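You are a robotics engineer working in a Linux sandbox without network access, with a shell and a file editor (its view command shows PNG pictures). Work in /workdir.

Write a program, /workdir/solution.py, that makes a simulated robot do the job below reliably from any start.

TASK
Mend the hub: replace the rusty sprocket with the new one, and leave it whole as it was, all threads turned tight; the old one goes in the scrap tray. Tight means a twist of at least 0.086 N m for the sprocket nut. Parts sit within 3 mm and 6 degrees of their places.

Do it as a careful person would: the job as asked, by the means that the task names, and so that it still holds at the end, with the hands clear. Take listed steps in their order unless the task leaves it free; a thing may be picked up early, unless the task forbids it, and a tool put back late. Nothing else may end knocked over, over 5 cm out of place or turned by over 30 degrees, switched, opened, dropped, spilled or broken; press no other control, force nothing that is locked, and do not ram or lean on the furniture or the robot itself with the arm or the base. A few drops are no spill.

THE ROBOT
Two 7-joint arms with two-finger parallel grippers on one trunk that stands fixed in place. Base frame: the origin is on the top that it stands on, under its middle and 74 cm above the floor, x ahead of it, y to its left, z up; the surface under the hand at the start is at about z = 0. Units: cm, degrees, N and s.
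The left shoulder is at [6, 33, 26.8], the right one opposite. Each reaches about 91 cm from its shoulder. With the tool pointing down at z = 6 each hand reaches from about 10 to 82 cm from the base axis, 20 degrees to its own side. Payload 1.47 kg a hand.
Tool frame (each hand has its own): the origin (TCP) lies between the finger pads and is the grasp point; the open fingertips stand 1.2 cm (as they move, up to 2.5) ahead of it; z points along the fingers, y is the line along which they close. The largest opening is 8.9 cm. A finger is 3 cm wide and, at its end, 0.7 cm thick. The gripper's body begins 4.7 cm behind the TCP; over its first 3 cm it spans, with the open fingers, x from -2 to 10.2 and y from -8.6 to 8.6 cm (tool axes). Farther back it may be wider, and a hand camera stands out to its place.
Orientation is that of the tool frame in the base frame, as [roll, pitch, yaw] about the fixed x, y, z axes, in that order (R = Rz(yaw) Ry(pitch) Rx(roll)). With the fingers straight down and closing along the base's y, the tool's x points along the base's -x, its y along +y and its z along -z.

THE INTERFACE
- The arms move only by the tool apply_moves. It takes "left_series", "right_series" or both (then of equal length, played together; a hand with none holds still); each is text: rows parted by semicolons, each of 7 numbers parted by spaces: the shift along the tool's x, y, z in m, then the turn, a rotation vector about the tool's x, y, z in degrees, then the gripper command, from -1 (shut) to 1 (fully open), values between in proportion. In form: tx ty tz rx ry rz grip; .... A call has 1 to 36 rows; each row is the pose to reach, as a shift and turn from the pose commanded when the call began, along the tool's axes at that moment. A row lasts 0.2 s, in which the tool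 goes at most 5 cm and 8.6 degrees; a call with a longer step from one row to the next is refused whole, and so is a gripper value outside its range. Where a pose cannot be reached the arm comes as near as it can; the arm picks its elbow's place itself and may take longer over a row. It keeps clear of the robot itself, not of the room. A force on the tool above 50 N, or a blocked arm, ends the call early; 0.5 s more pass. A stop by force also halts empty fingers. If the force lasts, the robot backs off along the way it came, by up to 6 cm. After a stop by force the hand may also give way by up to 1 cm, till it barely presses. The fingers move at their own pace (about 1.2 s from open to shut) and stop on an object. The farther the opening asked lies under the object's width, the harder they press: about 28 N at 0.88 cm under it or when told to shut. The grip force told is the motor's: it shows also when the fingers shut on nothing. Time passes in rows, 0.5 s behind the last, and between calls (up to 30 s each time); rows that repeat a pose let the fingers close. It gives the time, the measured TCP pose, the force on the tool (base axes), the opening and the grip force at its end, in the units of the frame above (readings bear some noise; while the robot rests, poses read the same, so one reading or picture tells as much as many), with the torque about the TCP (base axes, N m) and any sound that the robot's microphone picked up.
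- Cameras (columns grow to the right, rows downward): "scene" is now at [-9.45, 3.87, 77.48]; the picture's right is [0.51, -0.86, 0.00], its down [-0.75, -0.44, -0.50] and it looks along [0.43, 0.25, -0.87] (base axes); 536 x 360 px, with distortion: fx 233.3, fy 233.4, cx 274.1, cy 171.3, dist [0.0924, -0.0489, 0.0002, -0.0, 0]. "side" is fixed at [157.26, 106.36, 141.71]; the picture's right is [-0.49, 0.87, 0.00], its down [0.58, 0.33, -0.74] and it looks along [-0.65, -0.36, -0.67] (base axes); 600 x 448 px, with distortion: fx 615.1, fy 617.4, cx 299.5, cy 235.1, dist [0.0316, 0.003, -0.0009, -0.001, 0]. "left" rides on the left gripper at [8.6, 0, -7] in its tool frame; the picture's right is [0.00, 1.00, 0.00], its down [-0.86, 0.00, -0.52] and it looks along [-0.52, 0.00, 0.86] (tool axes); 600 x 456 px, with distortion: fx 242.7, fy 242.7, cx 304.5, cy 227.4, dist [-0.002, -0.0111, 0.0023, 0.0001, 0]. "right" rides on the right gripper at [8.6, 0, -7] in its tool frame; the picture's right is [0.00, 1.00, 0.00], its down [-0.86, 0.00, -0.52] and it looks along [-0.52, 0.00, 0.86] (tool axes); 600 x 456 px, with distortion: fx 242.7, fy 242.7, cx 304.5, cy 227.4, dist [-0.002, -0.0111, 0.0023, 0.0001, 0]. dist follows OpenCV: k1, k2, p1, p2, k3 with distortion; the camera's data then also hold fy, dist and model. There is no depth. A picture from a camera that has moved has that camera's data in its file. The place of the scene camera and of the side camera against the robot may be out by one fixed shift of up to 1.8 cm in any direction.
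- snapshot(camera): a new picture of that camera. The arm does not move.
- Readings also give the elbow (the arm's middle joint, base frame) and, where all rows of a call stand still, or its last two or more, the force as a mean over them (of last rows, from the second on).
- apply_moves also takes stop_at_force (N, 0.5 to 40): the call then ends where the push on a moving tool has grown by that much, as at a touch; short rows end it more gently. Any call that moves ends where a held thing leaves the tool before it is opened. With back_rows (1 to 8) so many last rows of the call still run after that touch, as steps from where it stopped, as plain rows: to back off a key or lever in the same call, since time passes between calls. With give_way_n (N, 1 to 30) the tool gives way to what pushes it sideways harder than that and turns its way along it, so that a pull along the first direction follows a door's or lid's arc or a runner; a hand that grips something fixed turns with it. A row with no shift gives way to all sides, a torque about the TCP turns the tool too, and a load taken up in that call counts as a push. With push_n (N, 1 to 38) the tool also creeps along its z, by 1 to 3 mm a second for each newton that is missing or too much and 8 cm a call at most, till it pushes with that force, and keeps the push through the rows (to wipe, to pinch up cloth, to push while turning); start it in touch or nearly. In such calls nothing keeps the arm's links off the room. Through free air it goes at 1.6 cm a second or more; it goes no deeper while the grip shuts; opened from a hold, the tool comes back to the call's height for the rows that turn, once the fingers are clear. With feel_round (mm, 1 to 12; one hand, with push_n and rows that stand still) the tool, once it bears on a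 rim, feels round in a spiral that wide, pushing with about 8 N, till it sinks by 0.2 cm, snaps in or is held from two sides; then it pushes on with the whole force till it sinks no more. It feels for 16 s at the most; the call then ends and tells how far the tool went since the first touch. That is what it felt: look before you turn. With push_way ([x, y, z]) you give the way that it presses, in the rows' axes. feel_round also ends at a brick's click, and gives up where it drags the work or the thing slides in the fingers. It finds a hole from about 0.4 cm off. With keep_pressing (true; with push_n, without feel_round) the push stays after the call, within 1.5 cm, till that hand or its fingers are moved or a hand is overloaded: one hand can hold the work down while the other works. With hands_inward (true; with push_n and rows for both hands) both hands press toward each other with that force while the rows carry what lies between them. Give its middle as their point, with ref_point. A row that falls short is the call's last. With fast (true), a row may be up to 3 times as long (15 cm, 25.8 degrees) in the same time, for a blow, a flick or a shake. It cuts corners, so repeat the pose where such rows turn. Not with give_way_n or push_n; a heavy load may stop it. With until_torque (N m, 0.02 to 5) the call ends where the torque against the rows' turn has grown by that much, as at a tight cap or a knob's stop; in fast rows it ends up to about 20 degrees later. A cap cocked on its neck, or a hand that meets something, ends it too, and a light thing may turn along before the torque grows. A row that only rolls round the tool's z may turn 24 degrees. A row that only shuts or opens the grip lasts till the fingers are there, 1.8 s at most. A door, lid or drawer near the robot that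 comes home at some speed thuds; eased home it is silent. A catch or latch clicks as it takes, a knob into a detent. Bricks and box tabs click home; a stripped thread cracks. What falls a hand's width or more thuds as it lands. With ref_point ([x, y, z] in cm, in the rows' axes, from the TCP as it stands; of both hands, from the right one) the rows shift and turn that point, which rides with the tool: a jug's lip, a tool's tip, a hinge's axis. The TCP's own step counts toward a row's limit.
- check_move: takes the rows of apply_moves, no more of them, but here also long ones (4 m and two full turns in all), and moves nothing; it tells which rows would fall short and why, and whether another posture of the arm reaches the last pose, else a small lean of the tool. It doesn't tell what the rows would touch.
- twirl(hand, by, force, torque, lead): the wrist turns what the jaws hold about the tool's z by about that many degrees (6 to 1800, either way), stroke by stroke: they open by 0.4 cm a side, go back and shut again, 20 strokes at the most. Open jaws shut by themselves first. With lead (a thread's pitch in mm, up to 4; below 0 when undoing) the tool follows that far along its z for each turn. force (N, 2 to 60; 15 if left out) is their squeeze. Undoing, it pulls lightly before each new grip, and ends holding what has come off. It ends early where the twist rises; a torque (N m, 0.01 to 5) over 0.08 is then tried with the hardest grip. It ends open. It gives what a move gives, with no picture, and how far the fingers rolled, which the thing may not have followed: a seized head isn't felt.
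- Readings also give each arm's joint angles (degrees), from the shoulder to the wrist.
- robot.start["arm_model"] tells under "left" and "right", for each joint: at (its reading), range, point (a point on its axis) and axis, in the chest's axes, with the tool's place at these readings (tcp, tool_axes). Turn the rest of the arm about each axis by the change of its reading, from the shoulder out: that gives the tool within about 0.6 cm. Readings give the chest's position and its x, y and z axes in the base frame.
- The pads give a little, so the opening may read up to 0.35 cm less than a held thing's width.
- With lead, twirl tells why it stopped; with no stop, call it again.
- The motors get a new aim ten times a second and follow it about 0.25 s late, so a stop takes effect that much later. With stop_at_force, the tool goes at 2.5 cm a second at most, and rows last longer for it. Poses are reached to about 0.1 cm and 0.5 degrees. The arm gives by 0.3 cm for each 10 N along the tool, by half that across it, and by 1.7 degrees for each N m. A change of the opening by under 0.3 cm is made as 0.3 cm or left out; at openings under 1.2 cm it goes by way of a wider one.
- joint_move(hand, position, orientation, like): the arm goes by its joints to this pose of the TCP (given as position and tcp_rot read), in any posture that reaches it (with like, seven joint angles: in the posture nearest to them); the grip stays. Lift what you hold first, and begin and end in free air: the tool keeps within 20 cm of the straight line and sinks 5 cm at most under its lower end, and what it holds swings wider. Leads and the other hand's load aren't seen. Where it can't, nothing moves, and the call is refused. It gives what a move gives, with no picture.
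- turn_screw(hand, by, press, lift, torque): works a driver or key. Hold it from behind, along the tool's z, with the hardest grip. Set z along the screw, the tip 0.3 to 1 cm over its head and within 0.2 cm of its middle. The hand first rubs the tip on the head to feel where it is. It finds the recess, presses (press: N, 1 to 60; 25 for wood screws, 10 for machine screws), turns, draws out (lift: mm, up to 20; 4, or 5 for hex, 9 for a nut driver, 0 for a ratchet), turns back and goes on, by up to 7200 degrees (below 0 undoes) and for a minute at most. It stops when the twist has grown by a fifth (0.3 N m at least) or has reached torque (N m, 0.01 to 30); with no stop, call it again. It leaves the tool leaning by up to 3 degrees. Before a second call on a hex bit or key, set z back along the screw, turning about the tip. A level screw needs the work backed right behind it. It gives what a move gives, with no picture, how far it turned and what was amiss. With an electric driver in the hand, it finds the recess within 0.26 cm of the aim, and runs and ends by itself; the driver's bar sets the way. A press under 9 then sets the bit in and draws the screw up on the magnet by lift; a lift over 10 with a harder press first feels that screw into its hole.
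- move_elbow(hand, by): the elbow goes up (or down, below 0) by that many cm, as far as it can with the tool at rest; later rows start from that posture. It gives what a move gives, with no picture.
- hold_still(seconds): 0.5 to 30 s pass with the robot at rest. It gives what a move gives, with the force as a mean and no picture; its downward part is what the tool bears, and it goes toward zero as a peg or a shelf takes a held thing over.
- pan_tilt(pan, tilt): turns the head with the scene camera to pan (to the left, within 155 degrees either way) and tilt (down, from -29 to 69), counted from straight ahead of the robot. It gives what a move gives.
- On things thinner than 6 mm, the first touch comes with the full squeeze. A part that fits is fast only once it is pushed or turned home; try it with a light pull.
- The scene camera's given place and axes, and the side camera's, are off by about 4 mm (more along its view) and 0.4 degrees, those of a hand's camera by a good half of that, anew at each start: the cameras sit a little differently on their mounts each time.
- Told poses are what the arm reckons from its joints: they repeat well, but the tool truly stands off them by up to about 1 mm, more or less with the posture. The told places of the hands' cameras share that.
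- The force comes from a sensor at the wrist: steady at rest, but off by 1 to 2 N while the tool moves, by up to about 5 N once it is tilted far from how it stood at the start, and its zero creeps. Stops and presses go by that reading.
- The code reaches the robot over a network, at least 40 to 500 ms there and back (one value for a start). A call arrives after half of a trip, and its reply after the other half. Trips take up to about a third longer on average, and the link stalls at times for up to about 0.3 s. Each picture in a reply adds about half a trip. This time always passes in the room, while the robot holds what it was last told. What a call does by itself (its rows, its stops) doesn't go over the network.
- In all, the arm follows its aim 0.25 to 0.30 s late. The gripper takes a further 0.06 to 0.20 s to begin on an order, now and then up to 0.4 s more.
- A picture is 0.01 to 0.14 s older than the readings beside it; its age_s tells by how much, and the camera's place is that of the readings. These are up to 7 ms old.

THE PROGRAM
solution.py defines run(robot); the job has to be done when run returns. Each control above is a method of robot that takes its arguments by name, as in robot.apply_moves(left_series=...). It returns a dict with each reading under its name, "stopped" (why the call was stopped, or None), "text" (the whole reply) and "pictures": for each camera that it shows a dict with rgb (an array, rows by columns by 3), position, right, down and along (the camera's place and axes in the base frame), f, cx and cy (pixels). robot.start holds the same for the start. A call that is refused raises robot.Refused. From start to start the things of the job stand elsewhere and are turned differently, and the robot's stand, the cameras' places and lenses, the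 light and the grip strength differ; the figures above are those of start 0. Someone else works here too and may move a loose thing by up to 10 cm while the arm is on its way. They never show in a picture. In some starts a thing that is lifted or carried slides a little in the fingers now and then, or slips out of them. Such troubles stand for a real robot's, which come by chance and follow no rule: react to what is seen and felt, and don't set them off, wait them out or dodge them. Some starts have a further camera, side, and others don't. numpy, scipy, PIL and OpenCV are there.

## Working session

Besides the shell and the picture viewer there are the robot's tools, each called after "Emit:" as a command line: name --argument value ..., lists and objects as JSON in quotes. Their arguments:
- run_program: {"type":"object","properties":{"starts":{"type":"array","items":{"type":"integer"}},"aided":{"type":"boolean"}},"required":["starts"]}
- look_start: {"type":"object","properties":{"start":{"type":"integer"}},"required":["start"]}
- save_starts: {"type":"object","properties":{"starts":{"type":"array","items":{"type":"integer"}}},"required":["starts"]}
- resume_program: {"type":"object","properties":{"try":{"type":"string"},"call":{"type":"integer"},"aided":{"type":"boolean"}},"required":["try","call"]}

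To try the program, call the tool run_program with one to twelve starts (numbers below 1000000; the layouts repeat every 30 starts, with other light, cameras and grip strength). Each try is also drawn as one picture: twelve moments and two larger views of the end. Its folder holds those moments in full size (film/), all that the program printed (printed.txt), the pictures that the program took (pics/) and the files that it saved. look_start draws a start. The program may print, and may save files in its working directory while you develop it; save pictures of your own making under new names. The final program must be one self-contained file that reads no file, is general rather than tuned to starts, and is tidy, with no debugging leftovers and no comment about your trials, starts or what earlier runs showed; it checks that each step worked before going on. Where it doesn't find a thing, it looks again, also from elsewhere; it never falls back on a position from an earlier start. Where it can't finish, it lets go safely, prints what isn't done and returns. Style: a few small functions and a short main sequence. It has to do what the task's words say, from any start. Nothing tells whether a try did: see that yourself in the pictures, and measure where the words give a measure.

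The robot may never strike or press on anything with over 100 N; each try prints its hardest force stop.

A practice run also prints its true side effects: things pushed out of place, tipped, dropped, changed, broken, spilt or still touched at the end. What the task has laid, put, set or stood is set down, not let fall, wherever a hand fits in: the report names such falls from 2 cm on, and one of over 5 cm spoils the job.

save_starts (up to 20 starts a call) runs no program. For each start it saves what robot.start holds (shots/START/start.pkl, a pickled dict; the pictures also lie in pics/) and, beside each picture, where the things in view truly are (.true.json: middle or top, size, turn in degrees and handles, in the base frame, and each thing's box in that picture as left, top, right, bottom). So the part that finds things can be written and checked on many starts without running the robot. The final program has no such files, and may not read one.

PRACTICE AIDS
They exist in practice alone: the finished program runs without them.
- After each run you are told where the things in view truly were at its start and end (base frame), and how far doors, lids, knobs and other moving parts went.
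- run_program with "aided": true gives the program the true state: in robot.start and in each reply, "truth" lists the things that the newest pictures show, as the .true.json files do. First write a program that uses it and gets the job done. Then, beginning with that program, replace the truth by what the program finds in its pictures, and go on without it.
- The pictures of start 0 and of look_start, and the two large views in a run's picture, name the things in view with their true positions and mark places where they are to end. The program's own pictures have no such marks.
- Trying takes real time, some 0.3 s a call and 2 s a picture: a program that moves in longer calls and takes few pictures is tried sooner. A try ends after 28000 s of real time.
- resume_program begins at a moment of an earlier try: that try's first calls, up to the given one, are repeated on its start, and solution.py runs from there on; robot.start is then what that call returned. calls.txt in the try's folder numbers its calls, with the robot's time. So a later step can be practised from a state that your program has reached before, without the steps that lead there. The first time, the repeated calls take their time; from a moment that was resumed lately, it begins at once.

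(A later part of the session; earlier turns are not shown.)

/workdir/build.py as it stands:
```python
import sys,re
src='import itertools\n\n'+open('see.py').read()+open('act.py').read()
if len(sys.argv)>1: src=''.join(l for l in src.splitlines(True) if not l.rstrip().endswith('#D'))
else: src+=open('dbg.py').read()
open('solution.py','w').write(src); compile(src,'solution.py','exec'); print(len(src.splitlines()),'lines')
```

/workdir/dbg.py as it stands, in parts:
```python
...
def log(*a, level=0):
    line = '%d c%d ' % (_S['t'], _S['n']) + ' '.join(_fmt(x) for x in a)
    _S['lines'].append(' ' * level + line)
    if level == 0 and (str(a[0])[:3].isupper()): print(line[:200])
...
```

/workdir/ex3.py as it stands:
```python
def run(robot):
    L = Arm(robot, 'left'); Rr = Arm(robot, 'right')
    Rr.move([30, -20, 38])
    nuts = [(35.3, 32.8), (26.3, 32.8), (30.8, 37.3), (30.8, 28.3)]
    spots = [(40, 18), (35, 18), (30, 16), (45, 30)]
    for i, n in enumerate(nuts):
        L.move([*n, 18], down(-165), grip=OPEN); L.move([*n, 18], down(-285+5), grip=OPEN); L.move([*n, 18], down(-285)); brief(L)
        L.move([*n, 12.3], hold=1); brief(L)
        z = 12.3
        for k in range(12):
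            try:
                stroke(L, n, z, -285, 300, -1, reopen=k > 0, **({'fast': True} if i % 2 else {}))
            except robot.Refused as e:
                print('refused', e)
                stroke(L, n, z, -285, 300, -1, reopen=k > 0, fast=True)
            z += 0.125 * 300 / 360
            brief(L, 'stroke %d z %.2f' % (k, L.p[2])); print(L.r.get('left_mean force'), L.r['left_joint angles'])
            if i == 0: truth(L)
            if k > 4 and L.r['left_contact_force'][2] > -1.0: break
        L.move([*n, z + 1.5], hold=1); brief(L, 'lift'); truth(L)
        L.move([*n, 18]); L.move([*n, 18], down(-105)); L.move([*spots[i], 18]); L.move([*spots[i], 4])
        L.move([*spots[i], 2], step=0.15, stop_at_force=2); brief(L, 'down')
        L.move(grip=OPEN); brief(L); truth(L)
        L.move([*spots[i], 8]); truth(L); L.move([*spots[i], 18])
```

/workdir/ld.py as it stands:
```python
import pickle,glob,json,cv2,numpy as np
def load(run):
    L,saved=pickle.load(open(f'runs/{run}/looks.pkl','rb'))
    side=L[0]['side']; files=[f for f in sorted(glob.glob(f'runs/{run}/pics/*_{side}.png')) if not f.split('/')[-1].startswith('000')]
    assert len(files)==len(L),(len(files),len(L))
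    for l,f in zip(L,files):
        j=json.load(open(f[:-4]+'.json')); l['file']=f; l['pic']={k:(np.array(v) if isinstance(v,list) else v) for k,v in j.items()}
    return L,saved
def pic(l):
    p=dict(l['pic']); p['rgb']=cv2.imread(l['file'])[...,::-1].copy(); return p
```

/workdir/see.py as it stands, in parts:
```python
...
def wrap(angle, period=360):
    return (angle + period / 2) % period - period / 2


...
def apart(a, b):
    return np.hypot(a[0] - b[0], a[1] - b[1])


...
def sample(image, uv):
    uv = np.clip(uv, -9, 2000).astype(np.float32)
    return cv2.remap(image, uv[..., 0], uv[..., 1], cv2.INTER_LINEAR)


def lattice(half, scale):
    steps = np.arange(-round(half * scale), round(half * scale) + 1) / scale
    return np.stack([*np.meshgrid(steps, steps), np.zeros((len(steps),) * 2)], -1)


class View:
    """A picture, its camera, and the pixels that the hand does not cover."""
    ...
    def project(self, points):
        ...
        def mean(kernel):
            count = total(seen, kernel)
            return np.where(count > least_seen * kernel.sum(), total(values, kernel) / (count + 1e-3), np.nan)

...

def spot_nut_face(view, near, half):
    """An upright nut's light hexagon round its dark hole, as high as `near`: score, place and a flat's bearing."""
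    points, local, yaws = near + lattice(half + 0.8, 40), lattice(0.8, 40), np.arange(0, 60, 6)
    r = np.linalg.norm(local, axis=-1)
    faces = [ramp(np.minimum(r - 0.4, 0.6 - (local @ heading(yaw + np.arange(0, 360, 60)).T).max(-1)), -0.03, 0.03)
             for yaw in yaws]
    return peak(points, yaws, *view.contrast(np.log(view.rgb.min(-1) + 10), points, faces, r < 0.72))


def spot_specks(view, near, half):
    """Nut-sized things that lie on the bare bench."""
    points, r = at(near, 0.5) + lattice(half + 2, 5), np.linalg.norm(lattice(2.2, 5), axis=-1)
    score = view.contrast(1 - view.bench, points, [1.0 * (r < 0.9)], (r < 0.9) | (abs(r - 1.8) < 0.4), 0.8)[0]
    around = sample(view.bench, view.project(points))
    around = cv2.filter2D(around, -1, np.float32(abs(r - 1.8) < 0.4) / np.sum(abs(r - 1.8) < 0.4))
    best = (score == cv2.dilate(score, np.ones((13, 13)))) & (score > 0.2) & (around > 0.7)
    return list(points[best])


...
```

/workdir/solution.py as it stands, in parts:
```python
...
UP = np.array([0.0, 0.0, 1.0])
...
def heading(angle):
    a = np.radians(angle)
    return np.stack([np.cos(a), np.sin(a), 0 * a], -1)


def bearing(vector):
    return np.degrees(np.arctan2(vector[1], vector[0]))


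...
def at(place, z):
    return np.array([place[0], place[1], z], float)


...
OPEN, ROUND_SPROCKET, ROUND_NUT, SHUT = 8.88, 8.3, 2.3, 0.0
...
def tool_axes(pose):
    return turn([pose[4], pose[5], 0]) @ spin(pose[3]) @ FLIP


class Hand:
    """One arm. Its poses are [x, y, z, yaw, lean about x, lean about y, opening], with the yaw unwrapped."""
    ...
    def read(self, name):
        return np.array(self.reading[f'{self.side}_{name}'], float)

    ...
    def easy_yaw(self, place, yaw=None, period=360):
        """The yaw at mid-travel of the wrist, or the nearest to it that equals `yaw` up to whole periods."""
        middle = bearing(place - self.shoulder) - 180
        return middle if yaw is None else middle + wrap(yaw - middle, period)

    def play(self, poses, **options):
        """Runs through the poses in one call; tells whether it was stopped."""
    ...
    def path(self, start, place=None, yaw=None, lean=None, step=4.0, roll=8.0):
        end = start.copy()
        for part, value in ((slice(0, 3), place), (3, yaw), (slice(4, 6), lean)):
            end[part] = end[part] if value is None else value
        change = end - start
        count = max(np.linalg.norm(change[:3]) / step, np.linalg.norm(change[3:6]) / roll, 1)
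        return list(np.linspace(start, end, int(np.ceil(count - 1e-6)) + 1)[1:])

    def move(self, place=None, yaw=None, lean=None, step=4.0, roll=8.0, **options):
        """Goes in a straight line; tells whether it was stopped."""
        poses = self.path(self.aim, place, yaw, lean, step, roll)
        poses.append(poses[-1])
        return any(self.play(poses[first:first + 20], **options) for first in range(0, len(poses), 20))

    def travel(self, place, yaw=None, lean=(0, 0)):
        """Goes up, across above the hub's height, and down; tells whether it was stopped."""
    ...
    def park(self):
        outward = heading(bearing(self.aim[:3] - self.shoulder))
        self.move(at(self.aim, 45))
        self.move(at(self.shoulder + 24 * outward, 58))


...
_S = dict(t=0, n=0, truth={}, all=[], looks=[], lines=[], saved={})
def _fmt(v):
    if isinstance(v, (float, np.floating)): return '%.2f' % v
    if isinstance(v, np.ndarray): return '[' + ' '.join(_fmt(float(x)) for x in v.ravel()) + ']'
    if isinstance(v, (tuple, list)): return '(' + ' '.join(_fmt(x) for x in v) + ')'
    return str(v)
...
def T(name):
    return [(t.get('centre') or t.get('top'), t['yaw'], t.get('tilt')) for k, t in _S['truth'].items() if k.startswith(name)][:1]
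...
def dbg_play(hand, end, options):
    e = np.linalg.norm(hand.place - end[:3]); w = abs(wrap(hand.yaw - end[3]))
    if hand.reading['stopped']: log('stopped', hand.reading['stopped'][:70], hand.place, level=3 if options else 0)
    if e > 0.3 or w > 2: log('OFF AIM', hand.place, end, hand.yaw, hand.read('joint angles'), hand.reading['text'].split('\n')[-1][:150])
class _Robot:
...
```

View /workdir/pics/m0.png

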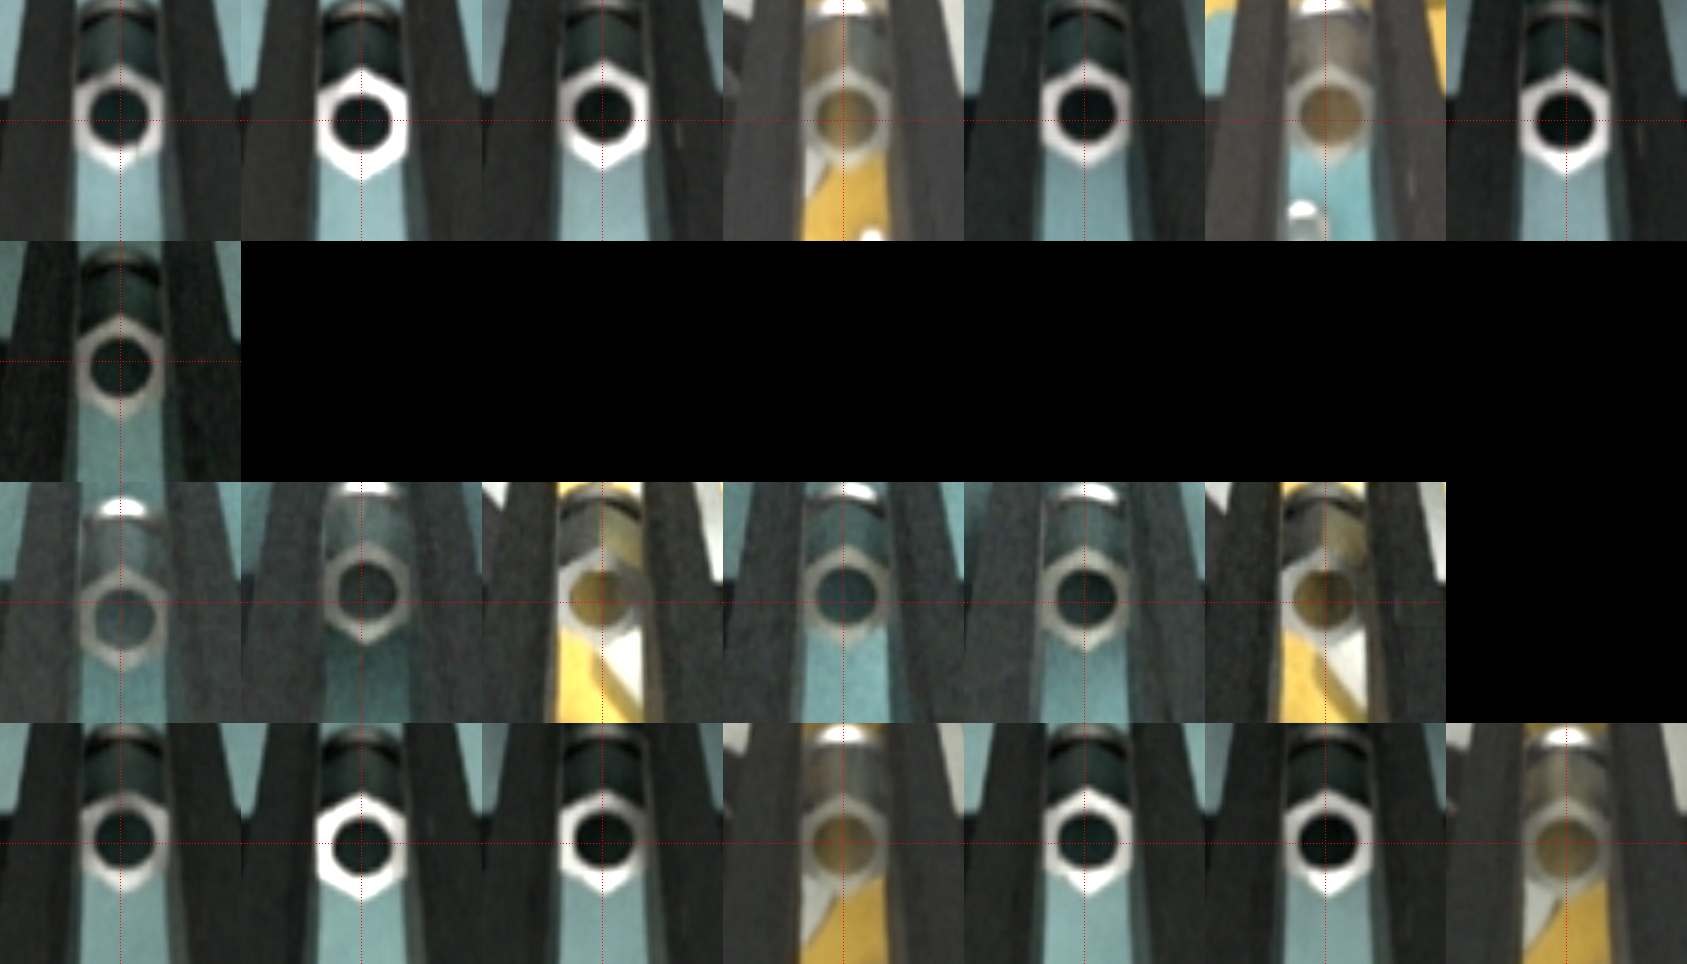

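```bash
cd /workdir; cat > ex10.py <<'E'

def _run(robot):
    H = np.array([*T('rusty')[0][0][:2], 9.5]); N = np.array(T('new')[0][0])
    hand, idle = (Hand(robot, side) for side in (('left', 'right') if H[1] > 0 else ('right', 'left')))
    idle.park()
    J = lambda tag: print(tag, _fmt(hand.read('joint angles').round()).replace('.00', ''), _fmt(hand.read('elbow').round()).replace('.00', ''))
    m = hand.easy_yaw(H); J('start')
    if H[0] > 35:
        way = np.sign(hand.aim[3] - m)
        for r in (135, 45, -45, -135): hand.travel(at(H, 35), m + way * r); J('roll %d' % r)
        hand.travel(at(H, 16), m); J('down')
        for k in range(2):
            for r in (-135, 135): hand.move(yaw=m + r, roll=23.5); J('stroke %d' % r)
        for k in range(2):
            hand.travel(np.array([20., -8, 6])); J('spot'); hand.travel(at(H, 16), m + 100); J('hub')
        r = robot.move_elbow(hand=hand.side, by=20); hand.reading = r; J('elbow up'); print(hand.place - hand.aim[:3])
        q = hand.read('joint angles'); like = [q[0] + q[2], q[1], 0, q[3], 0, q[5], q[6]]
        t0 = _S['t']; r = robot.joint_move(hand=hand.side, position=list(hand.place), orientation=list(hand.read('tcp_rot')), like=like); hand.reading = r; J('jm'); print(_S['t'] - t0, hand.place - hand.aim[:3], r['text'][:150])
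    else:
        hand.travel(at(H, 35), m); hand.travel(at(N, 22)); J('above')
        o = bearing(N - hand.shoulder)
        for yaw in (-119 - 90, -119 - 180):
          for ln in (-10, 0, 5, 10, 15):
            p = np.array([*at(N, 3.4), yaw, *(ln * heading(o + 90))[:2], OPEN]); q = p.copy(); q[2] = 15
            ax = tool_axes(hand.aim)
            rows = '; '.join(' '.join('%.4f' % v for v in [*(x[:3] - hand.aim[:3]) @ ax / 100, *Rotation.from_matrix(ax.T @ tool_axes(x)).as_rotvec(degrees=True), 1]) for x in (q, p))
            print(yaw, ln, robot.check_move(**{hand.side + '_series': rows})['text'].replace('\n', '/')[:150])
    hand.travel(at(H, 16), m + 100); g = at(H, 15)
    tang = heading(bearing(H - hand.shoulder) + 90); rng = np.random.default_rng(0)
    for side in (0, 0.5):
        E = []
        for k in range(8):
            p = g + at(rng.normal(0, 0.04, 2), 0)
            poses = hand.path(hand.aim, p + 1.5 * UP + side * tang); poses += hand.path(poses[-1], p + 0.5 * UP, step=0.5); poses += hand.path(poses[-1], p, step=0.5)
            hand.play(poses + poses[-1:]); e = hand.place - p; E.append([e @ tang, e @ np.cross(tang, UP)])
        print('side', side, (np.array(E).T * 10).round(1).tolist())
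    E = []
    for k in range(6): hand.move(hand.aim[:3] + 0.3 * UP); e = hand.place - hand.aim[:3]; E.append([e @ tang, e @ np.cross(tang, UP)])
    print('up', (np.array(E).T * 10).round(1).tolist())
E
python build.py; cat ex10.py >> solution.py; grep "undo" runs/014_start0/log.txt | cut -c1-60 | awk 'NR%3==1'; grep "hub\|spot" runs/014_start6/log.txt runs/014_start15/log.txt | cut -c1-170
```

```text
812 lines
  70 c36 undo 0 1.20 [-0.70 -0.10 -0.20]
  94 c42 undo 3 1.20 [-0.70 0.20 0.10]
  118 c48 undo 6 1.20 [-0.20 0.30 -0.20]
  146 c57 undo 9 1.20 [0.00 0.10 -0.10]
  210 c84 undo 2 1.20 [0.00 -0.20 0.10]
  234 c90 undo 5 1.20 [0.20 -0.50 0.40]
  260 c98 undo 8 1.20 [0.00 0.00 0.30]
  326 c126 undo 2 1.20 [-0.30 0.00 0.00]
  350 c132 undo 5 1.20 [-0.80 0.50 -0.40]
  377 c140 undo 8 1.20 [-0.20 -0.10 -0.50]
  441 c167 undo 2 1.20 [-2.10 2.50 1.10]
  465 c173 undo 5 1.20 [-1.90 2.80 -0.20]
  492 c181 undo 8 1.20 [-0.80 1.30 0.10]
runs/014_start6/log.txt:35 c23 hub 0.87 [39.91 -23.81 9.50] 44.99 [-0.12 0.21 -0.19 -0.07 -0.01 0.02] (((39.90 -23.70 9.20) 135.00 0))
runs/014_start6/log.txt: 35 c23 spot [19.91 -11.81 0.00] 10.19 14.00 23.32 25.35
runs/014_start6/log.txt: 35 c23 spot [24.91 -9.81 0.00] 7.00 12.00 20.52 29.92
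runs/014_start6/log.txt: 35 c23 spot [14.91 -10.81 0.00] 11.59 13.59 28.18 23.91
runs/014_start6/log.txt: 35 c23 spot [17.91 -6.81 0.00] 6.59 14.18 27.80 28.77
runs/014_start15/log.txt:43 c23 hub 0.85 [30.88 32.78 9.50] 45.08 [-0.06 -0.03 -0.15 -0.06 0.04 -0.12] (((30.80 32.80 9.20) -135.00 0))
runs/014_start15/log.txt: 43 c23 spot [29.88 7.78 0.00] 10.98 14.00 25.02 34.73
runs/014_start15/log.txt: 43 c23 spot [54.88 35.78 0.00] 8.39 13.39 24.19 48.96
runs/014_start15/log.txt: 43 c23 spot [25.88 4.78 0.00] 9.80 16.18 28.44 34.52
runs/014_start15/log.txt: 43 c23 spot [21.88 1.78 0.00] 9.99 17.38 32.28 35.03
```

Emit:
run_program --starts '[6,15]' --aided true

```text
start 6: the program ran to its end; ended at 84 s after 45 calls; force stops 0; side effects: none; picture: runs/015_start6/film.png
truly, at the start (base frame, cm): new sprocket middle [27.2, 2.7, 2.0], turned 156.0 degrees; sprocket nut middle [35.4, -23.7, 10.0], turned 135.0 degrees; sprocket nut middle [39.9, -28.2, 10.0], turned 135.0 degrees; sprocket nut middle [44.4, -23.7, 10.0], turned 135.0 degrees; sprocket nut middle [39.9, -19.2, 10.0], turned 135.0 degrees; rusty sprocket middle [39.9, -23.7, 9.2], turned 135.0 degrees; scrap top [58.3, -37.6, 0.4], turned 134.0 degrees; leaflet middle [28.5, -53.9, 13.3], turned 129.0 degrees; sprocket rest middle [27.2, 2.7, 0.8], turned 156.0 degrees; scrap tray middle [58.3, -37.6, 1.8], turned 134.0 degrees
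truly, at the end (base frame, cm): new sprocket middle [27.2, 2.7, 2.0], turned 156.0 degrees; sprocket nut middle [35.4, -23.7, 10.0], turned 135.0 degrees; sprocket nut middle [39.9, -28.2, 10.0], turned 135.0 degrees; sprocket nut middle [44.4, -23.7, 10.0], turned 135.0 degrees; sprocket nut middle [39.9, -19.2, 10.0], turned 135.0 degrees; rusty sprocket middle [39.9, -23.7, 9.2], turned 135.0 degrees; scrap top [58.3, -37.6, 0.4], turned 134.0 degrees; scrap tray middle [58.3, -37.6, 1.8], turned 134.0 degrees; leaflet middle [28.5, -53.9, 13.3], turned 129.0 degrees; sprocket rest middle [27.2, 2.7, 0.8], turned 156.0 degrees
start [-65 -23 30 124 12 76 140] [5 -25 55]
roll 135 [-39 -34 39 119 20 89 114] [-2 -22 53]
roll 45 [-18 -28 25 120 11 85 34] [-2 -28 55]
roll -45 [1 -25 11 121 4 84 -50] [-2 -32 56]
roll -135 [17 -24 -2 121 -1 84 -134] [-1 -35 56]
down [-6 -19 21 147 8 51 -7] [1 -31 56]
stroke -135 [-29 -24 43 146 20 54 119] [0 -26 55]
stroke 135 [14 -18 1 147 0 51 -135] [2 -34 56]
stroke -135 [-29 -24 43 146 20 53 119] [0 -26 55]
stroke 135 [13 -18 2 147 1 51 -136] [2 -34 56]
spot [13 -24 55 164 34 36 -24] [-4 -31 55]
hub [7 -18 8 147 3 51 -103] [2 -33 56]
spot [14 -23 54 164 34 36 -24] [-3 -31 55]
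hub [6 -18 9 147 4 51 -103] [2 -33 56]
elbow up [6 -18 9 147 4 51 -103] [2 -33 56]
[-0.01 -0.08 -0.04]
jm [15 -18 1 147 0 51 -100] [2 -34 56]
1.0 [-0.01 -0.08 -0.04] t: 50.4
left_position: [24.15, 17.26, 57.94]
left_tcp_rot: [180.0, 0.0, -179.9]
left_contact_force: [-0.1, -0.3, 0.2]
left_moment: [0.03, -0.01, -0.01
side 0 [[-0.8, -0.9, -0.7, -0.6, -0.8, -0.5, -0.4, -1.0], [0.0, -0.1, -0.4, -0.3, -0.1, -0.4, -0.1, -0.4]]
side 0.5 [[-1.2, -1.1, -0.6, -0.7, -1.0, -1.1, -1.1, -1.0], [-0.2, -0.4, -0.4, -0.4, -0.2, -1.1, -0.1, -0.4]]
up [[-1.0, -0.9, -1.0, -1.1, -1.0, -1.2], [-0.8, -0.7, -0.7, -0.6, -1.0, -0.4]]
t 84 real 67

start 15: the program ran to its end; ended at 69 s after 42 calls; force stops 0; side effects: none; picture: runs/015_start15/film.png
truly, at the start (base frame, cm): new sprocket middle [16.4, 19.2, 2.0], turned -119.0 degrees; sprocket nut middle [30.8, 28.3, 10.0], turned -135.0 degrees; sprocket nut middle [35.3, 32.8, 10.0], turned -135.0 degrees; sprocket nut middle [30.8, 37.3, 10.0], turned -135.0 degrees; sprocket nut middle [26.3, 32.8, 10.0], turned -135.0 degrees; rusty sprocket middle [30.8, 32.8, 9.2], turned -135.0 degrees; scrap top [46.5, 52.1, 0.4], turned -156.0 degrees; leaflet middle [60.9, 7.6, 13.3], turned -132.0 degrees; scrap tray middle [46.5, 52.1, 1.8], turned -156.0 degrees
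truly, at the end (base frame, cm): new sprocket middle [16.4, 19.2, 2.0], turned -119.0 degrees; sprocket nut middle [30.8, 28.3, 10.0], turned -135.0 degrees; sprocket nut middle [35.3, 32.8, 10.0], turned -135.0 degrees; sprocket nut middle [30.8, 37.3, 10.0], turned -135.0 degrees; sprocket nut middle [26.3, 32.8, 10.0], turned -135.0 degrees; rusty sprocket middle [30.8, 32.8, 9.2], turned -135.0 degrees; scrap top [46.5, 52.1, 0.4], turned -156.0 degrees; sprocket rest middle [16.4, 19.2, 0.8], turned -119.0 degrees; scrap tray middle [46.5, 52.1, 1.8], turned -156.0 degrees; leaflet middle [60.9, 7.6, 13.3], turned -132.0 degrees
start [-43 -21 12 123 4 78 147] [3 28 56]
above [33 -70 14 164 13 86 -16] [-16 46 42]
-209 -10 left hand would fall short: row 2 (row 2: joint 2, 4 at its end (1 is at the shoulder); short by 9.3 cm and 0.0 degrees; another posture of the arm re
-209 0 left hand would fall short: row 2 (row 2: the arm would meet the robot's body; short by 0.5 cm and 0.0 degrees; no clear posture reaches the last pose
-209 5 every row is in reach
-209 10 every row is in reach
-209 15 every row is in reach
-299 -10 left hand would fall short: row 2 (row 2: joint 2, 4 at its end (1 is at the shoulder); short by 9.3 cm and 0.0 degrees; another posture of the arm re
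-299 0 left hand would fall short: row 2 (row 2: the arm would meet the robot's body; short by 0.5 cm and 0.0 degrees; another posture of the arm reaches the
-299 5 every row is in reach
-299 10 every row is in reach
-299 15 every row is in reach
side 0 [[0.2, 0.2, 0.4, 0.0, -0.3, 0.2, -0.1, 0.1], [0.2, 0.5, 0.1, 0.2, 0.3, 0.3, 0.2, -0.0]]
side 0.5 [[0.1, 0.1, -0.0, -0.1, 0.1, -0.1, 0.0, -0.0], [0.1, -0.1, 0.3, 0.5, -0.1, -0.0, 0.3, -0.3]]
up [[-0.0, 0.2, -0.0, -0.2, -0.4, -0.1], [-0.2, -0.2, 0.0, 0.1, -0.2, -0.2]]
t 68 real 54
```

```bash
cd /workdir; python - <<'E'
s=open('see.py').read()
a=s.index('def spot_nut_face'); b=s.index('def spot_specks')
s=s[:a]+'''def spot_nut_face(view, near, half, scale=40):
    """An upright nut's light top round its dark hole, as high as `near`: score, place and the bearing of a flat."""
    shade, points = np.log(view.rgb.min(-1) + 10), near + lattice(half + 0.5, scale)
    plan = sample(shade, view.project(points))

    def beside(offset):
        return np.roll(plan, np.round(-offset[1::-1] * scale).astype(int), (0, 1))

    score = np.mean([np.tanh(2.5 * (beside(0.5 * way) - beside(0.3 * way))) for way in heading(np.arange(0, 360, 15))], 0)
    inner = np.s_[scale // 2:-scale // 2, scale // 2:-scale // 2]
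    score, points = cv2.GaussianBlur(score, (0, 0), scale / 25)[inner], points[inner]
    best = np.unravel_index(np.argmax(score), score.shape)
    angles = np.arange(0, 360, 5)
    outline = sample(shade, view.project(points[best] + 0.64 * heading(angles))[None])[0]
    return score[best], points[best], bearing(outline @ heading(6 * angles)) / 6 + 30


'''+s[b:]
open('see.py','w').write(s)
E
cat > t8.py <<'E'
from ld import *
from see import *
np.set_printoptions(precision=2,suppress=True,linewidth=200)
for run in ('014_start0','014_start2','014_start6','014_start15'):
    L,_=load(run); o=run
    for l in L:
        v=View(pic(l),l['err'])
        if 'nut_in_hand' in l['who']:
            sc,f,y=spot_nut_face(v,l['tcp']+l['R'][:,2]*1.8,1.2); d=(f-l['tcp'])@l['R']
            o+=' | %s %.2f %.1f %.1f'%(l['who'][-3][:3],sc,d[0]*10,d[1]*10)
        elif l['who'][-2]=='pick_nut':
            t=min((t for t in l['truth'] if 'nut' in t['name']),key=lambda t:apart(t['centre'],l['tcp']))
            sc,f,y=spot_nut_face(v,at(l['tcp'],1),1.5); o+='\n   bench %.2f %s %.0f'%(sc,(f-t['centre'])[:2],wrap(y-t['yaw'],60))
    print(o)
E
python t8.py
```

```text
014_start0 | set 0.99 0.5 -0.2 | set 0.98 -1.2 0.5 | set 0.99 -1.1 0.0 | set 0.99 -0.4 0.0
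   bench 0.99 [0.03 0.02] 0 | pic 0.99 0.7 0.3 | sta 0.85 0.4 0.3
   bench 0.99 [0.05 0.02] -1 | pic 0.99 0.7 0.2 | sta 0.85 0.5 0.7
   bench 0.99 [0.05 0.  ] -1 | pic 0.99 -0.2 -0.2 | sta 0.87 -0.5 0.3 | set 0.99 -0.5 0.3
   bench 0.99 [ 0.05 -0.  ] 1 | pic 0.99 0.1 0.3 | sta 0.87 -0.7 0.2 | set 0.99 0.3 -0.1
   bench 0.99 [-0.01 -0.03] 1 | pic 0.99 -0.2 -0.1 | sta 0.86 -0.8 0.4 | set 0.99 0.0 -0.0
   bench 0.99 [0.03 0.02] 1 | pic 0.99 0.1 -0.2 | sta 0.86 -1.0 0.3 | set 0.99 -0.3 0.1
   bench 0.99 [ 0.04 -0.  ] 1 | pic 0.99 -0.6 -0.0 | sta 0.87 -1.4 0.4 | set 0.99 -0.8 -0.2
   bench 0.99 [ 0.03 -0.03] -0 | pic 0.99 0.0 -0.0 | sta 0.87 -0.8 -0.2 | set 0.99 -0.6 -0.0
014_start2 | set 0.98 -0.8 -0.0 | set 0.98 -0.8 -0.0 | set 0.98 -1.2 -0.5
014_start6 | set 0.86 -2.3 0.5 | set 0.87 -1.2 0.5 | set 0.85 -0.9 0.5
   bench 0.97 [ 0.   -0.08] -1 | pic 0.92 1.4 0.6 | sta 0.82 0.2 -0.5 | set 0.93 0.8 0.4
   bench 0.97 [ 0.01 -0.1 ] -1 | pic 0.98 0.5 0.2 | sta 0.88 0.4 -0.3
014_start15 | set 0.99 0.5 0.5 | set 0.99 -0.7 0.6 | set 0.99 -1.2 0.2 | set 0.99 -0.4 -0.0
   bench 0.63 [2.7 1.7] 8
   bench 0.65 [2.72 1.67] 8
   bench 0.99 [ 0.02 -0.04] -0 | pic 0.98 0.4 -0.0 | sta 0.83 -0.2 -0.2 | set 0.99 0.2 0.5
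   bench 0.99 [ 0.04 -0.04] 0 | pic 0.99 0.4 0.3 | sta 0.83 -0.7 0.1
   bench 0.99 [ 0.01 -0.06] 1 | pic 0.99 0.9 0.5 | sta 0.84 0.4 -0.0 | set 0.99 -0.7 0.4
   bench 0.99 [ 0.06 -0.04] 0 | pic 0.99 -0.7 0.4 | sta 0.83 -0.7 0.1 | set 0.99 -0.5 0.6
   bench 0.99 [ 0.07 -0.11] 1 | pic 0.99 0.9 0.5 | sta 0.81 0.5 -0.2 | set 0.99 0.4 0.3
```

```bash
cd /workdir && ls && wc -l see.py act.py dbg.py build.py && cat see.py
```

```text
act.py
base.py
build.py
dbg.py
ex1.py
ex10.py
ex2.py
ex3.py
ex4.py
ex5.py
ex6.py
ex7.py
ex8.py
ex9.py
lay.py
ld.py
map1.py
mont.py
p1.py
pics
runs
see.py
shots
solution.py
start0
t1.py
t2.py
t3.py
t4.py
t5.py
t6.py
t7.py
t8.py
v1.py
v2.py
v3.py
vis.py
  239 see.py
  528 act.py
   51 dbg.py
    5 build.py
  823 total
import cv2
import numpy as np
from scipy.optimize import least_squares
from scipy.spatial.transform import Rotation

UP = np.array([0.0, 0.0, 1.0])
PLATE, BORE, WINDOW_IN, WINDOW_OUT, SPOKE, STUD_CIRCLE, HOLE = 0.7, 2.93, 3.66, 5.99, 1.28, 4.5, 0.45
HUB_TOP, REST_TOP, TRAY_FLOOR, TRAY_RIM, TRAY_HALF = 9.5, 2.3, 0.4, 3.5, 10.5


def turn(vector):
    return Rotation.from_rotvec(vector, degrees=True).as_matrix()


def spin(yaw):
    return turn(yaw * UP)


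def heading(angle):
    a = np.radians(angle)
    return np.stack([np.cos(a), np.sin(a), 0 * a], -1)


def bearing(vector):
    return np.degrees(np.arctan2(vector[1], vector[0]))


def tilt_of(axes):
    return np.degrees(np.arccos(min(1.0, abs(axes[2, 2]))))


def wrap(angle, period=360):
    return (angle + period / 2) % period - period / 2


def at(place, z):
    return np.array([place[0], place[1], z], float)


def apart(a, b):
    return np.hypot(a[0] - b[0], a[1] - b[1])


def tip_length(gap):
    """How far the fingertips stand ahead of the TCP."""
    return np.sqrt(5.5 ** 2 - (gap / 2 - 0.9) ** 2) - 3.0


def ramp(value, low, high):
    return np.clip((value - low) / (high - low), 0, 1)


def sample(image, uv):
    uv = np.clip(uv, -9, 2000).astype(np.float32)
    return cv2.remap(image, uv[..., 0], uv[..., 1], cv2.INTER_LINEAR)


def lattice(half, scale):
    steps = np.arange(-round(half * scale), round(half * scale) + 1) / scale
    return np.stack([*np.meshgrid(steps, steps), np.zeros((len(steps),) * 2)], -1)


class View:
    """A picture, its camera, and the pixels that the hand does not cover."""

    def __init__(self, picture, mount_error=np.zeros(6)):
        self.picture = picture
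        self.rgb = cv2.GaussianBlur(picture['rgb'].astype(np.float32), (0, 0), 0.5)
        red, green, blue = np.moveaxis(self.rgb, -1, 0)
        self.light, self.warm = red + green + blue + 20, red - blue
        tint = (green - red) / self.light
        teal = tint > 0.4 * np.percentile(tint, 92)
        self.bench = ramp(tint / np.median(tint[teal]), 0.35, 0.65)
        self.dark = ramp(self.light / np.median(self.light[teal]), 1.1, 0.9) * ramp(self.warm / self.light, 0.17, 0.12)
        self.clear = np.ones_like(red)
        self.mount(mount_error)

    def mount(self, error):
        axes = np.array([self.picture[key] for key in ('right', 'down', 'along')]).T
        self.place = self.picture['position'] + axes @ error[:3]
        self.axes = axes @ turn(error[3:])

    def project(self, points):
        lens = self.picture
        k1, k2, p1, p2, k3 = lens['dist']
        local = (points - self.place) @ self.axes
        x, y = np.moveaxis(local[..., :2] / np.maximum(local[..., 2:], 1e-3), -1, 0)
        r2 = np.minimum(x * x + y * y, 2.5)
        gain = 1 + r2 * (k1 + r2 * (k2 + r2 * k3))
        return np.stack([lens['cx'] + lens['f'] * (x * gain + 2 * p1 * x * y + p2 * (r2 + 2 * x * x)),
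                         lens['cy'] + lens['fy'] * (y * gain + 2 * p2 * x * y + p1 * (r2 + 2 * y * y))], -1)

    def cover(self, points):
        cv2.fillConvexPoly(self.clear, cv2.convexHull(self.project(points).astype(np.int32)), 0)

    def cover_gripper(self, place, axes, gap):
        tip = tip_length(gap)
        finger = [(gap / 2 - 0.1, tip - 0.3), (gap / 2 + 0.9, tip - 0.3)]
        knuckle = [(gap / 2 - 0.1, tip - 4.3), (gap / 2 + 1.8, tip - 4.3)]
        root = [(1 + gap / 4, -4.7), (5.5 + 0.35 * gap, -4.7)]
        for side in (-1, 1):
            for part in (finger + knuckle, knuckle + root):
                self.cover(place + np.array([(x, side * y, z) for y, z in part for x in (-1.6, 1.6)]) @ axes.T)
        self.cover(place + np.array([(x, y, -4.5) for x in (-1.5, 6) for y in (-9, 9)]) @ axes.T)

    def metal(self, rusty):
        """How well each pixel's colour fits the rusty sprocket, or else the gold one."""
        redness = (self.rgb[..., 0] - self.rgb[..., 1]) / np.maximum(self.warm, 1)
        hue = ramp(abs(redness - 0.68), 0.3, 0.2) if rusty else ramp(redness, 0.45, 0.35)
        return hue * ramp(self.warm / self.light, 0.05, 0.2)

    def contrast(self, image, points, patterns, support, least_seen=0.6):
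        """At each point, the image's mean on the best fitting pattern less its mean beside it, and that pattern."""
        def total(values, kernel):
            return cv2.filter2D(values, -1, kernel.astype(np.float32), borderType=cv2.BORDER_CONSTANT)

        def mean(kernel):
            count = total(seen, kernel)
            return np.where(count > least_seen * kernel.sum(), total(values, kernel) / (count + 1e-3), np.nan)

        uv = self.project(points)
        seen = (sample(self.clear, uv) > 0.99).astype(np.float32)
        values = sample(image, uv) * seen
        scores = np.nan_to_num([mean(pattern * support) - mean((1 - pattern) * support) for pattern in patterns])
        return scores.max(0), scores.argmax(0)


def peak(points, yaws, score, which):
    best = np.unravel_index(np.argmax(score), score.shape)
    return score[best], points[best], yaws[which[best]]


def sprocket_pattern(points):
    r = np.linalg.norm(points, axis=-1)
    from_spoke = abs(abs(points[..., 0]) - abs(points[..., 1])) / np.sqrt(2)
    window = np.minimum(np.minimum(r - WINDOW_IN, WINDOW_OUT - r), from_spoke - SPOKE)
    return ramp(np.minimum(np.minimum(r - BORE, 7.2 - r), -window), -0.15, 0.15)


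def spot_sprocket(view, rusty, near, half):
    """The likeliest sprocket of this kind with its top as high as `near`: score, place and yaw."""
    points, local, yaws = near + lattice(half + 8, 3), lattice(8, 3), np.arange(0, 90, 6)
    patterns = [sprocket_pattern(local @ spin(yaw)) for yaw in yaws]
    disc = np.linalg.norm(local, axis=-1) < 8
    return peak(points, yaws, *view.contrast(view.metal(rusty), points, patterns, disc, 0.4))


def spot_tray(view, near, half, least_seen=0.7):
    """The likeliest dark square of the tray's size with bench around it: score, place and yaw."""
    points, local, yaws = at(near, 2.5) + lattice(half + 14, 2), lattice(17, 2), np.arange(0, 90, 5)
    squares = [ramp(abs(local @ spin(yaw)).max(-1), TRAY_HALF + 0.5, TRAY_HALF) for yaw in yaws]
    image = (view.dark * (1 - view.bench) - view.bench) / 2
    return peak(points, yaws, *view.contrast(image, points, squares, np.linalg.norm(local, axis=-1) < 16, least_seen))


def spot_nut_face(view, near, half, scale=40):
    """An upright nut's light top round its dark hole, as high as `near`: score, place and the bearing of a flat."""
    shade, points = np.log(view.rgb.min(-1) + 10), near + lattice(half + 0.5, scale)
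    plan = sample(shade, view.project(points))

    def beside(offset):
        return np.roll(plan, np.round(-offset[1::-1] * scale).astype(int), (0, 1))

    score = np.mean([np.tanh(2.5 * (beside(0.5 * way) - beside(0.3 * way))) for way in heading(np.arange(0, 360, 15))], 0)
    inner = np.s_[scale // 2:-scale // 2, scale // 2:-scale // 2]
    score, points = cv2.GaussianBlur(score, (0, 0), scale / 25)[inner], points[inner]
    best = np.unravel_index(np.argmax(score), score.shape)
    angles = np.arange(0, 360, 5)
    outline = sample(shade, view.project(points[best] + 0.64 * heading(angles))[None])[0]
    return score[best], points[best], bearing(outline @ heading(6 * angles)) / 6 + 30


def spot_specks(view, near, half):
    """Nut-sized things that lie on the bare bench."""
    points, r = at(near, 0.5) + lattice(half + 2, 5), np.linalg.norm(lattice(2.2, 5), axis=-1)
    score = view.contrast(1 - view.bench, points, [1.0 * (r < 0.9)], (r < 0.9) | (abs(r - 1.8) < 0.4), 0.8)[0]
    around = sample(view.bench, view.project(points))
    around = cv2.filter2D(around, -1, np.float32(abs(r - 1.8) < 0.4) / np.sum(abs(r - 1.8) < 0.4))
    best = (score == cv2.dilate(score, np.ones((13, 13)))) & (score > 0.2) & (around > 0.7)
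    return list(points[best])


def sprocket_edges(holes):
    """Points on the top edges of the bore, the windows and the stud holes, and their normals out of the metal."""
    parts = [(BORE * heading(np.arange(0, 360, 6)), -heading(np.arange(0, 360, 6)))]
    for middle in range(0, 360, 90):
        inner, outer = heading(middle + np.linspace(-16, 16, 9)), heading(middle + np.linspace(-24, 24, 17))
        parts += [(WINDOW_IN * inner, inner), (WINDOW_OUT * outer, -outer)]
        if holes:
            around = heading(np.arange(0, 360, 24))
            parts.append((STUD_CIRCLE * heading(middle + 45) + HOLE * around, -around))
        for side in (-45, 45):
            normal = np.tile(heading(middle - side), (8, 1))
            parts.append((np.outer(np.linspace(3.9, 5.1, 8), heading(middle + side)) + SPOKE * normal, normal))
    return [np.vstack(column) for column in zip(*parts)]


def find_edges(view, rusty, points, normals, up, reach):
    """Where the warm colour falls off near each edge point: pixel, direction across the edge, and whether found."""
    uv = view.project(points)
    across = (view.project(points + 0.01 * np.cross(up, normals)) - uv)[:, ::-1] * [1, -1]
    across /= -np.linalg.norm(across, axis=1, keepdims=True)
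    steps = np.arange(-reach, reach + 0.1, 0.25)
    line, lag = uv[:, None] + steps[:, None] * across[:, None], 0.7 * across[:, None]
    drop = (sample(view.rgb, line - lag) - sample(view.rgb, line + lag)) @ [1, 0, -1 if rusty else -0.6]
    best = np.argmax(drop * np.exp(-0.5 * (steps / reach) ** 2), 1)[:, None]
    height = np.take_along_axis(drop, best, 1)
    weight = np.maximum(drop - 0.7 * height, 0) * (abs(steps - steps[best]) < 1.6)
    found = (height[:, 0] > 5) & (sample(view.clear, uv[None])[0] > 0.99)
    return uv + (weight @ steps / (weight.sum(1) + 1e-9))[:, None] * across, across, found


def fit_sprocket(views, rusty, place, axes, calibrate=False):
    """Fits the sprocket's top face to the views: share of its edges matched, place, axes and the camera's mount error."""
    points, normals = sprocket_edges(holes=not calibrate)
    spread = np.array([1, 1, 0.02 if calibrate else 1, *[0.1 if calibrate else 8] * 2, 8, 0.5] + calibrate * ([0.4] * 3 + [0.5] * 3))

    def pose(x):
        for view in views * calibrate:
            view.mount(x[7:])
        return place + x[:3], turn(x[3:6]) @ axes

    def misses(x):
        centre, frame = pose(x)
        return np.hstack([((view.project(centre + points @ frame.T) - uv) * across).sum(1)[found] - x[6]
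                          for view, (uv, across, found) in zip(views, edges)])

    def cost(x, scale):
        miss = misses(x) / scale
        return np.hstack([scale * np.sign(miss) * np.sqrt(np.log1p(miss ** 2)), x / spread])

    x = np.zeros(len(spread))
    for reach in (8, 8, 6, 4, 3, 2.5, 2.5):
        centre, frame = pose(x)
        edges = [find_edges(view, rusty, centre + points @ frame.T, normals @ frame.T, frame[:, 2], reach) for view in views]
        x = least_squares(cost, x, x_scale=np.minimum(spread, 1), args=(reach / 6,), ftol=1e-4, max_nfev=15).x
    centre, frame = pose(x)
    in_sight = sum(sample(view.clear, view.project(centre + points @ frame.T)[None]).sum() for view in views)
    return np.sum(abs(misses(x)) < 0.8) / max(in_sight, len(views) * len(points) / 2), centre, frame, x[7:]
```

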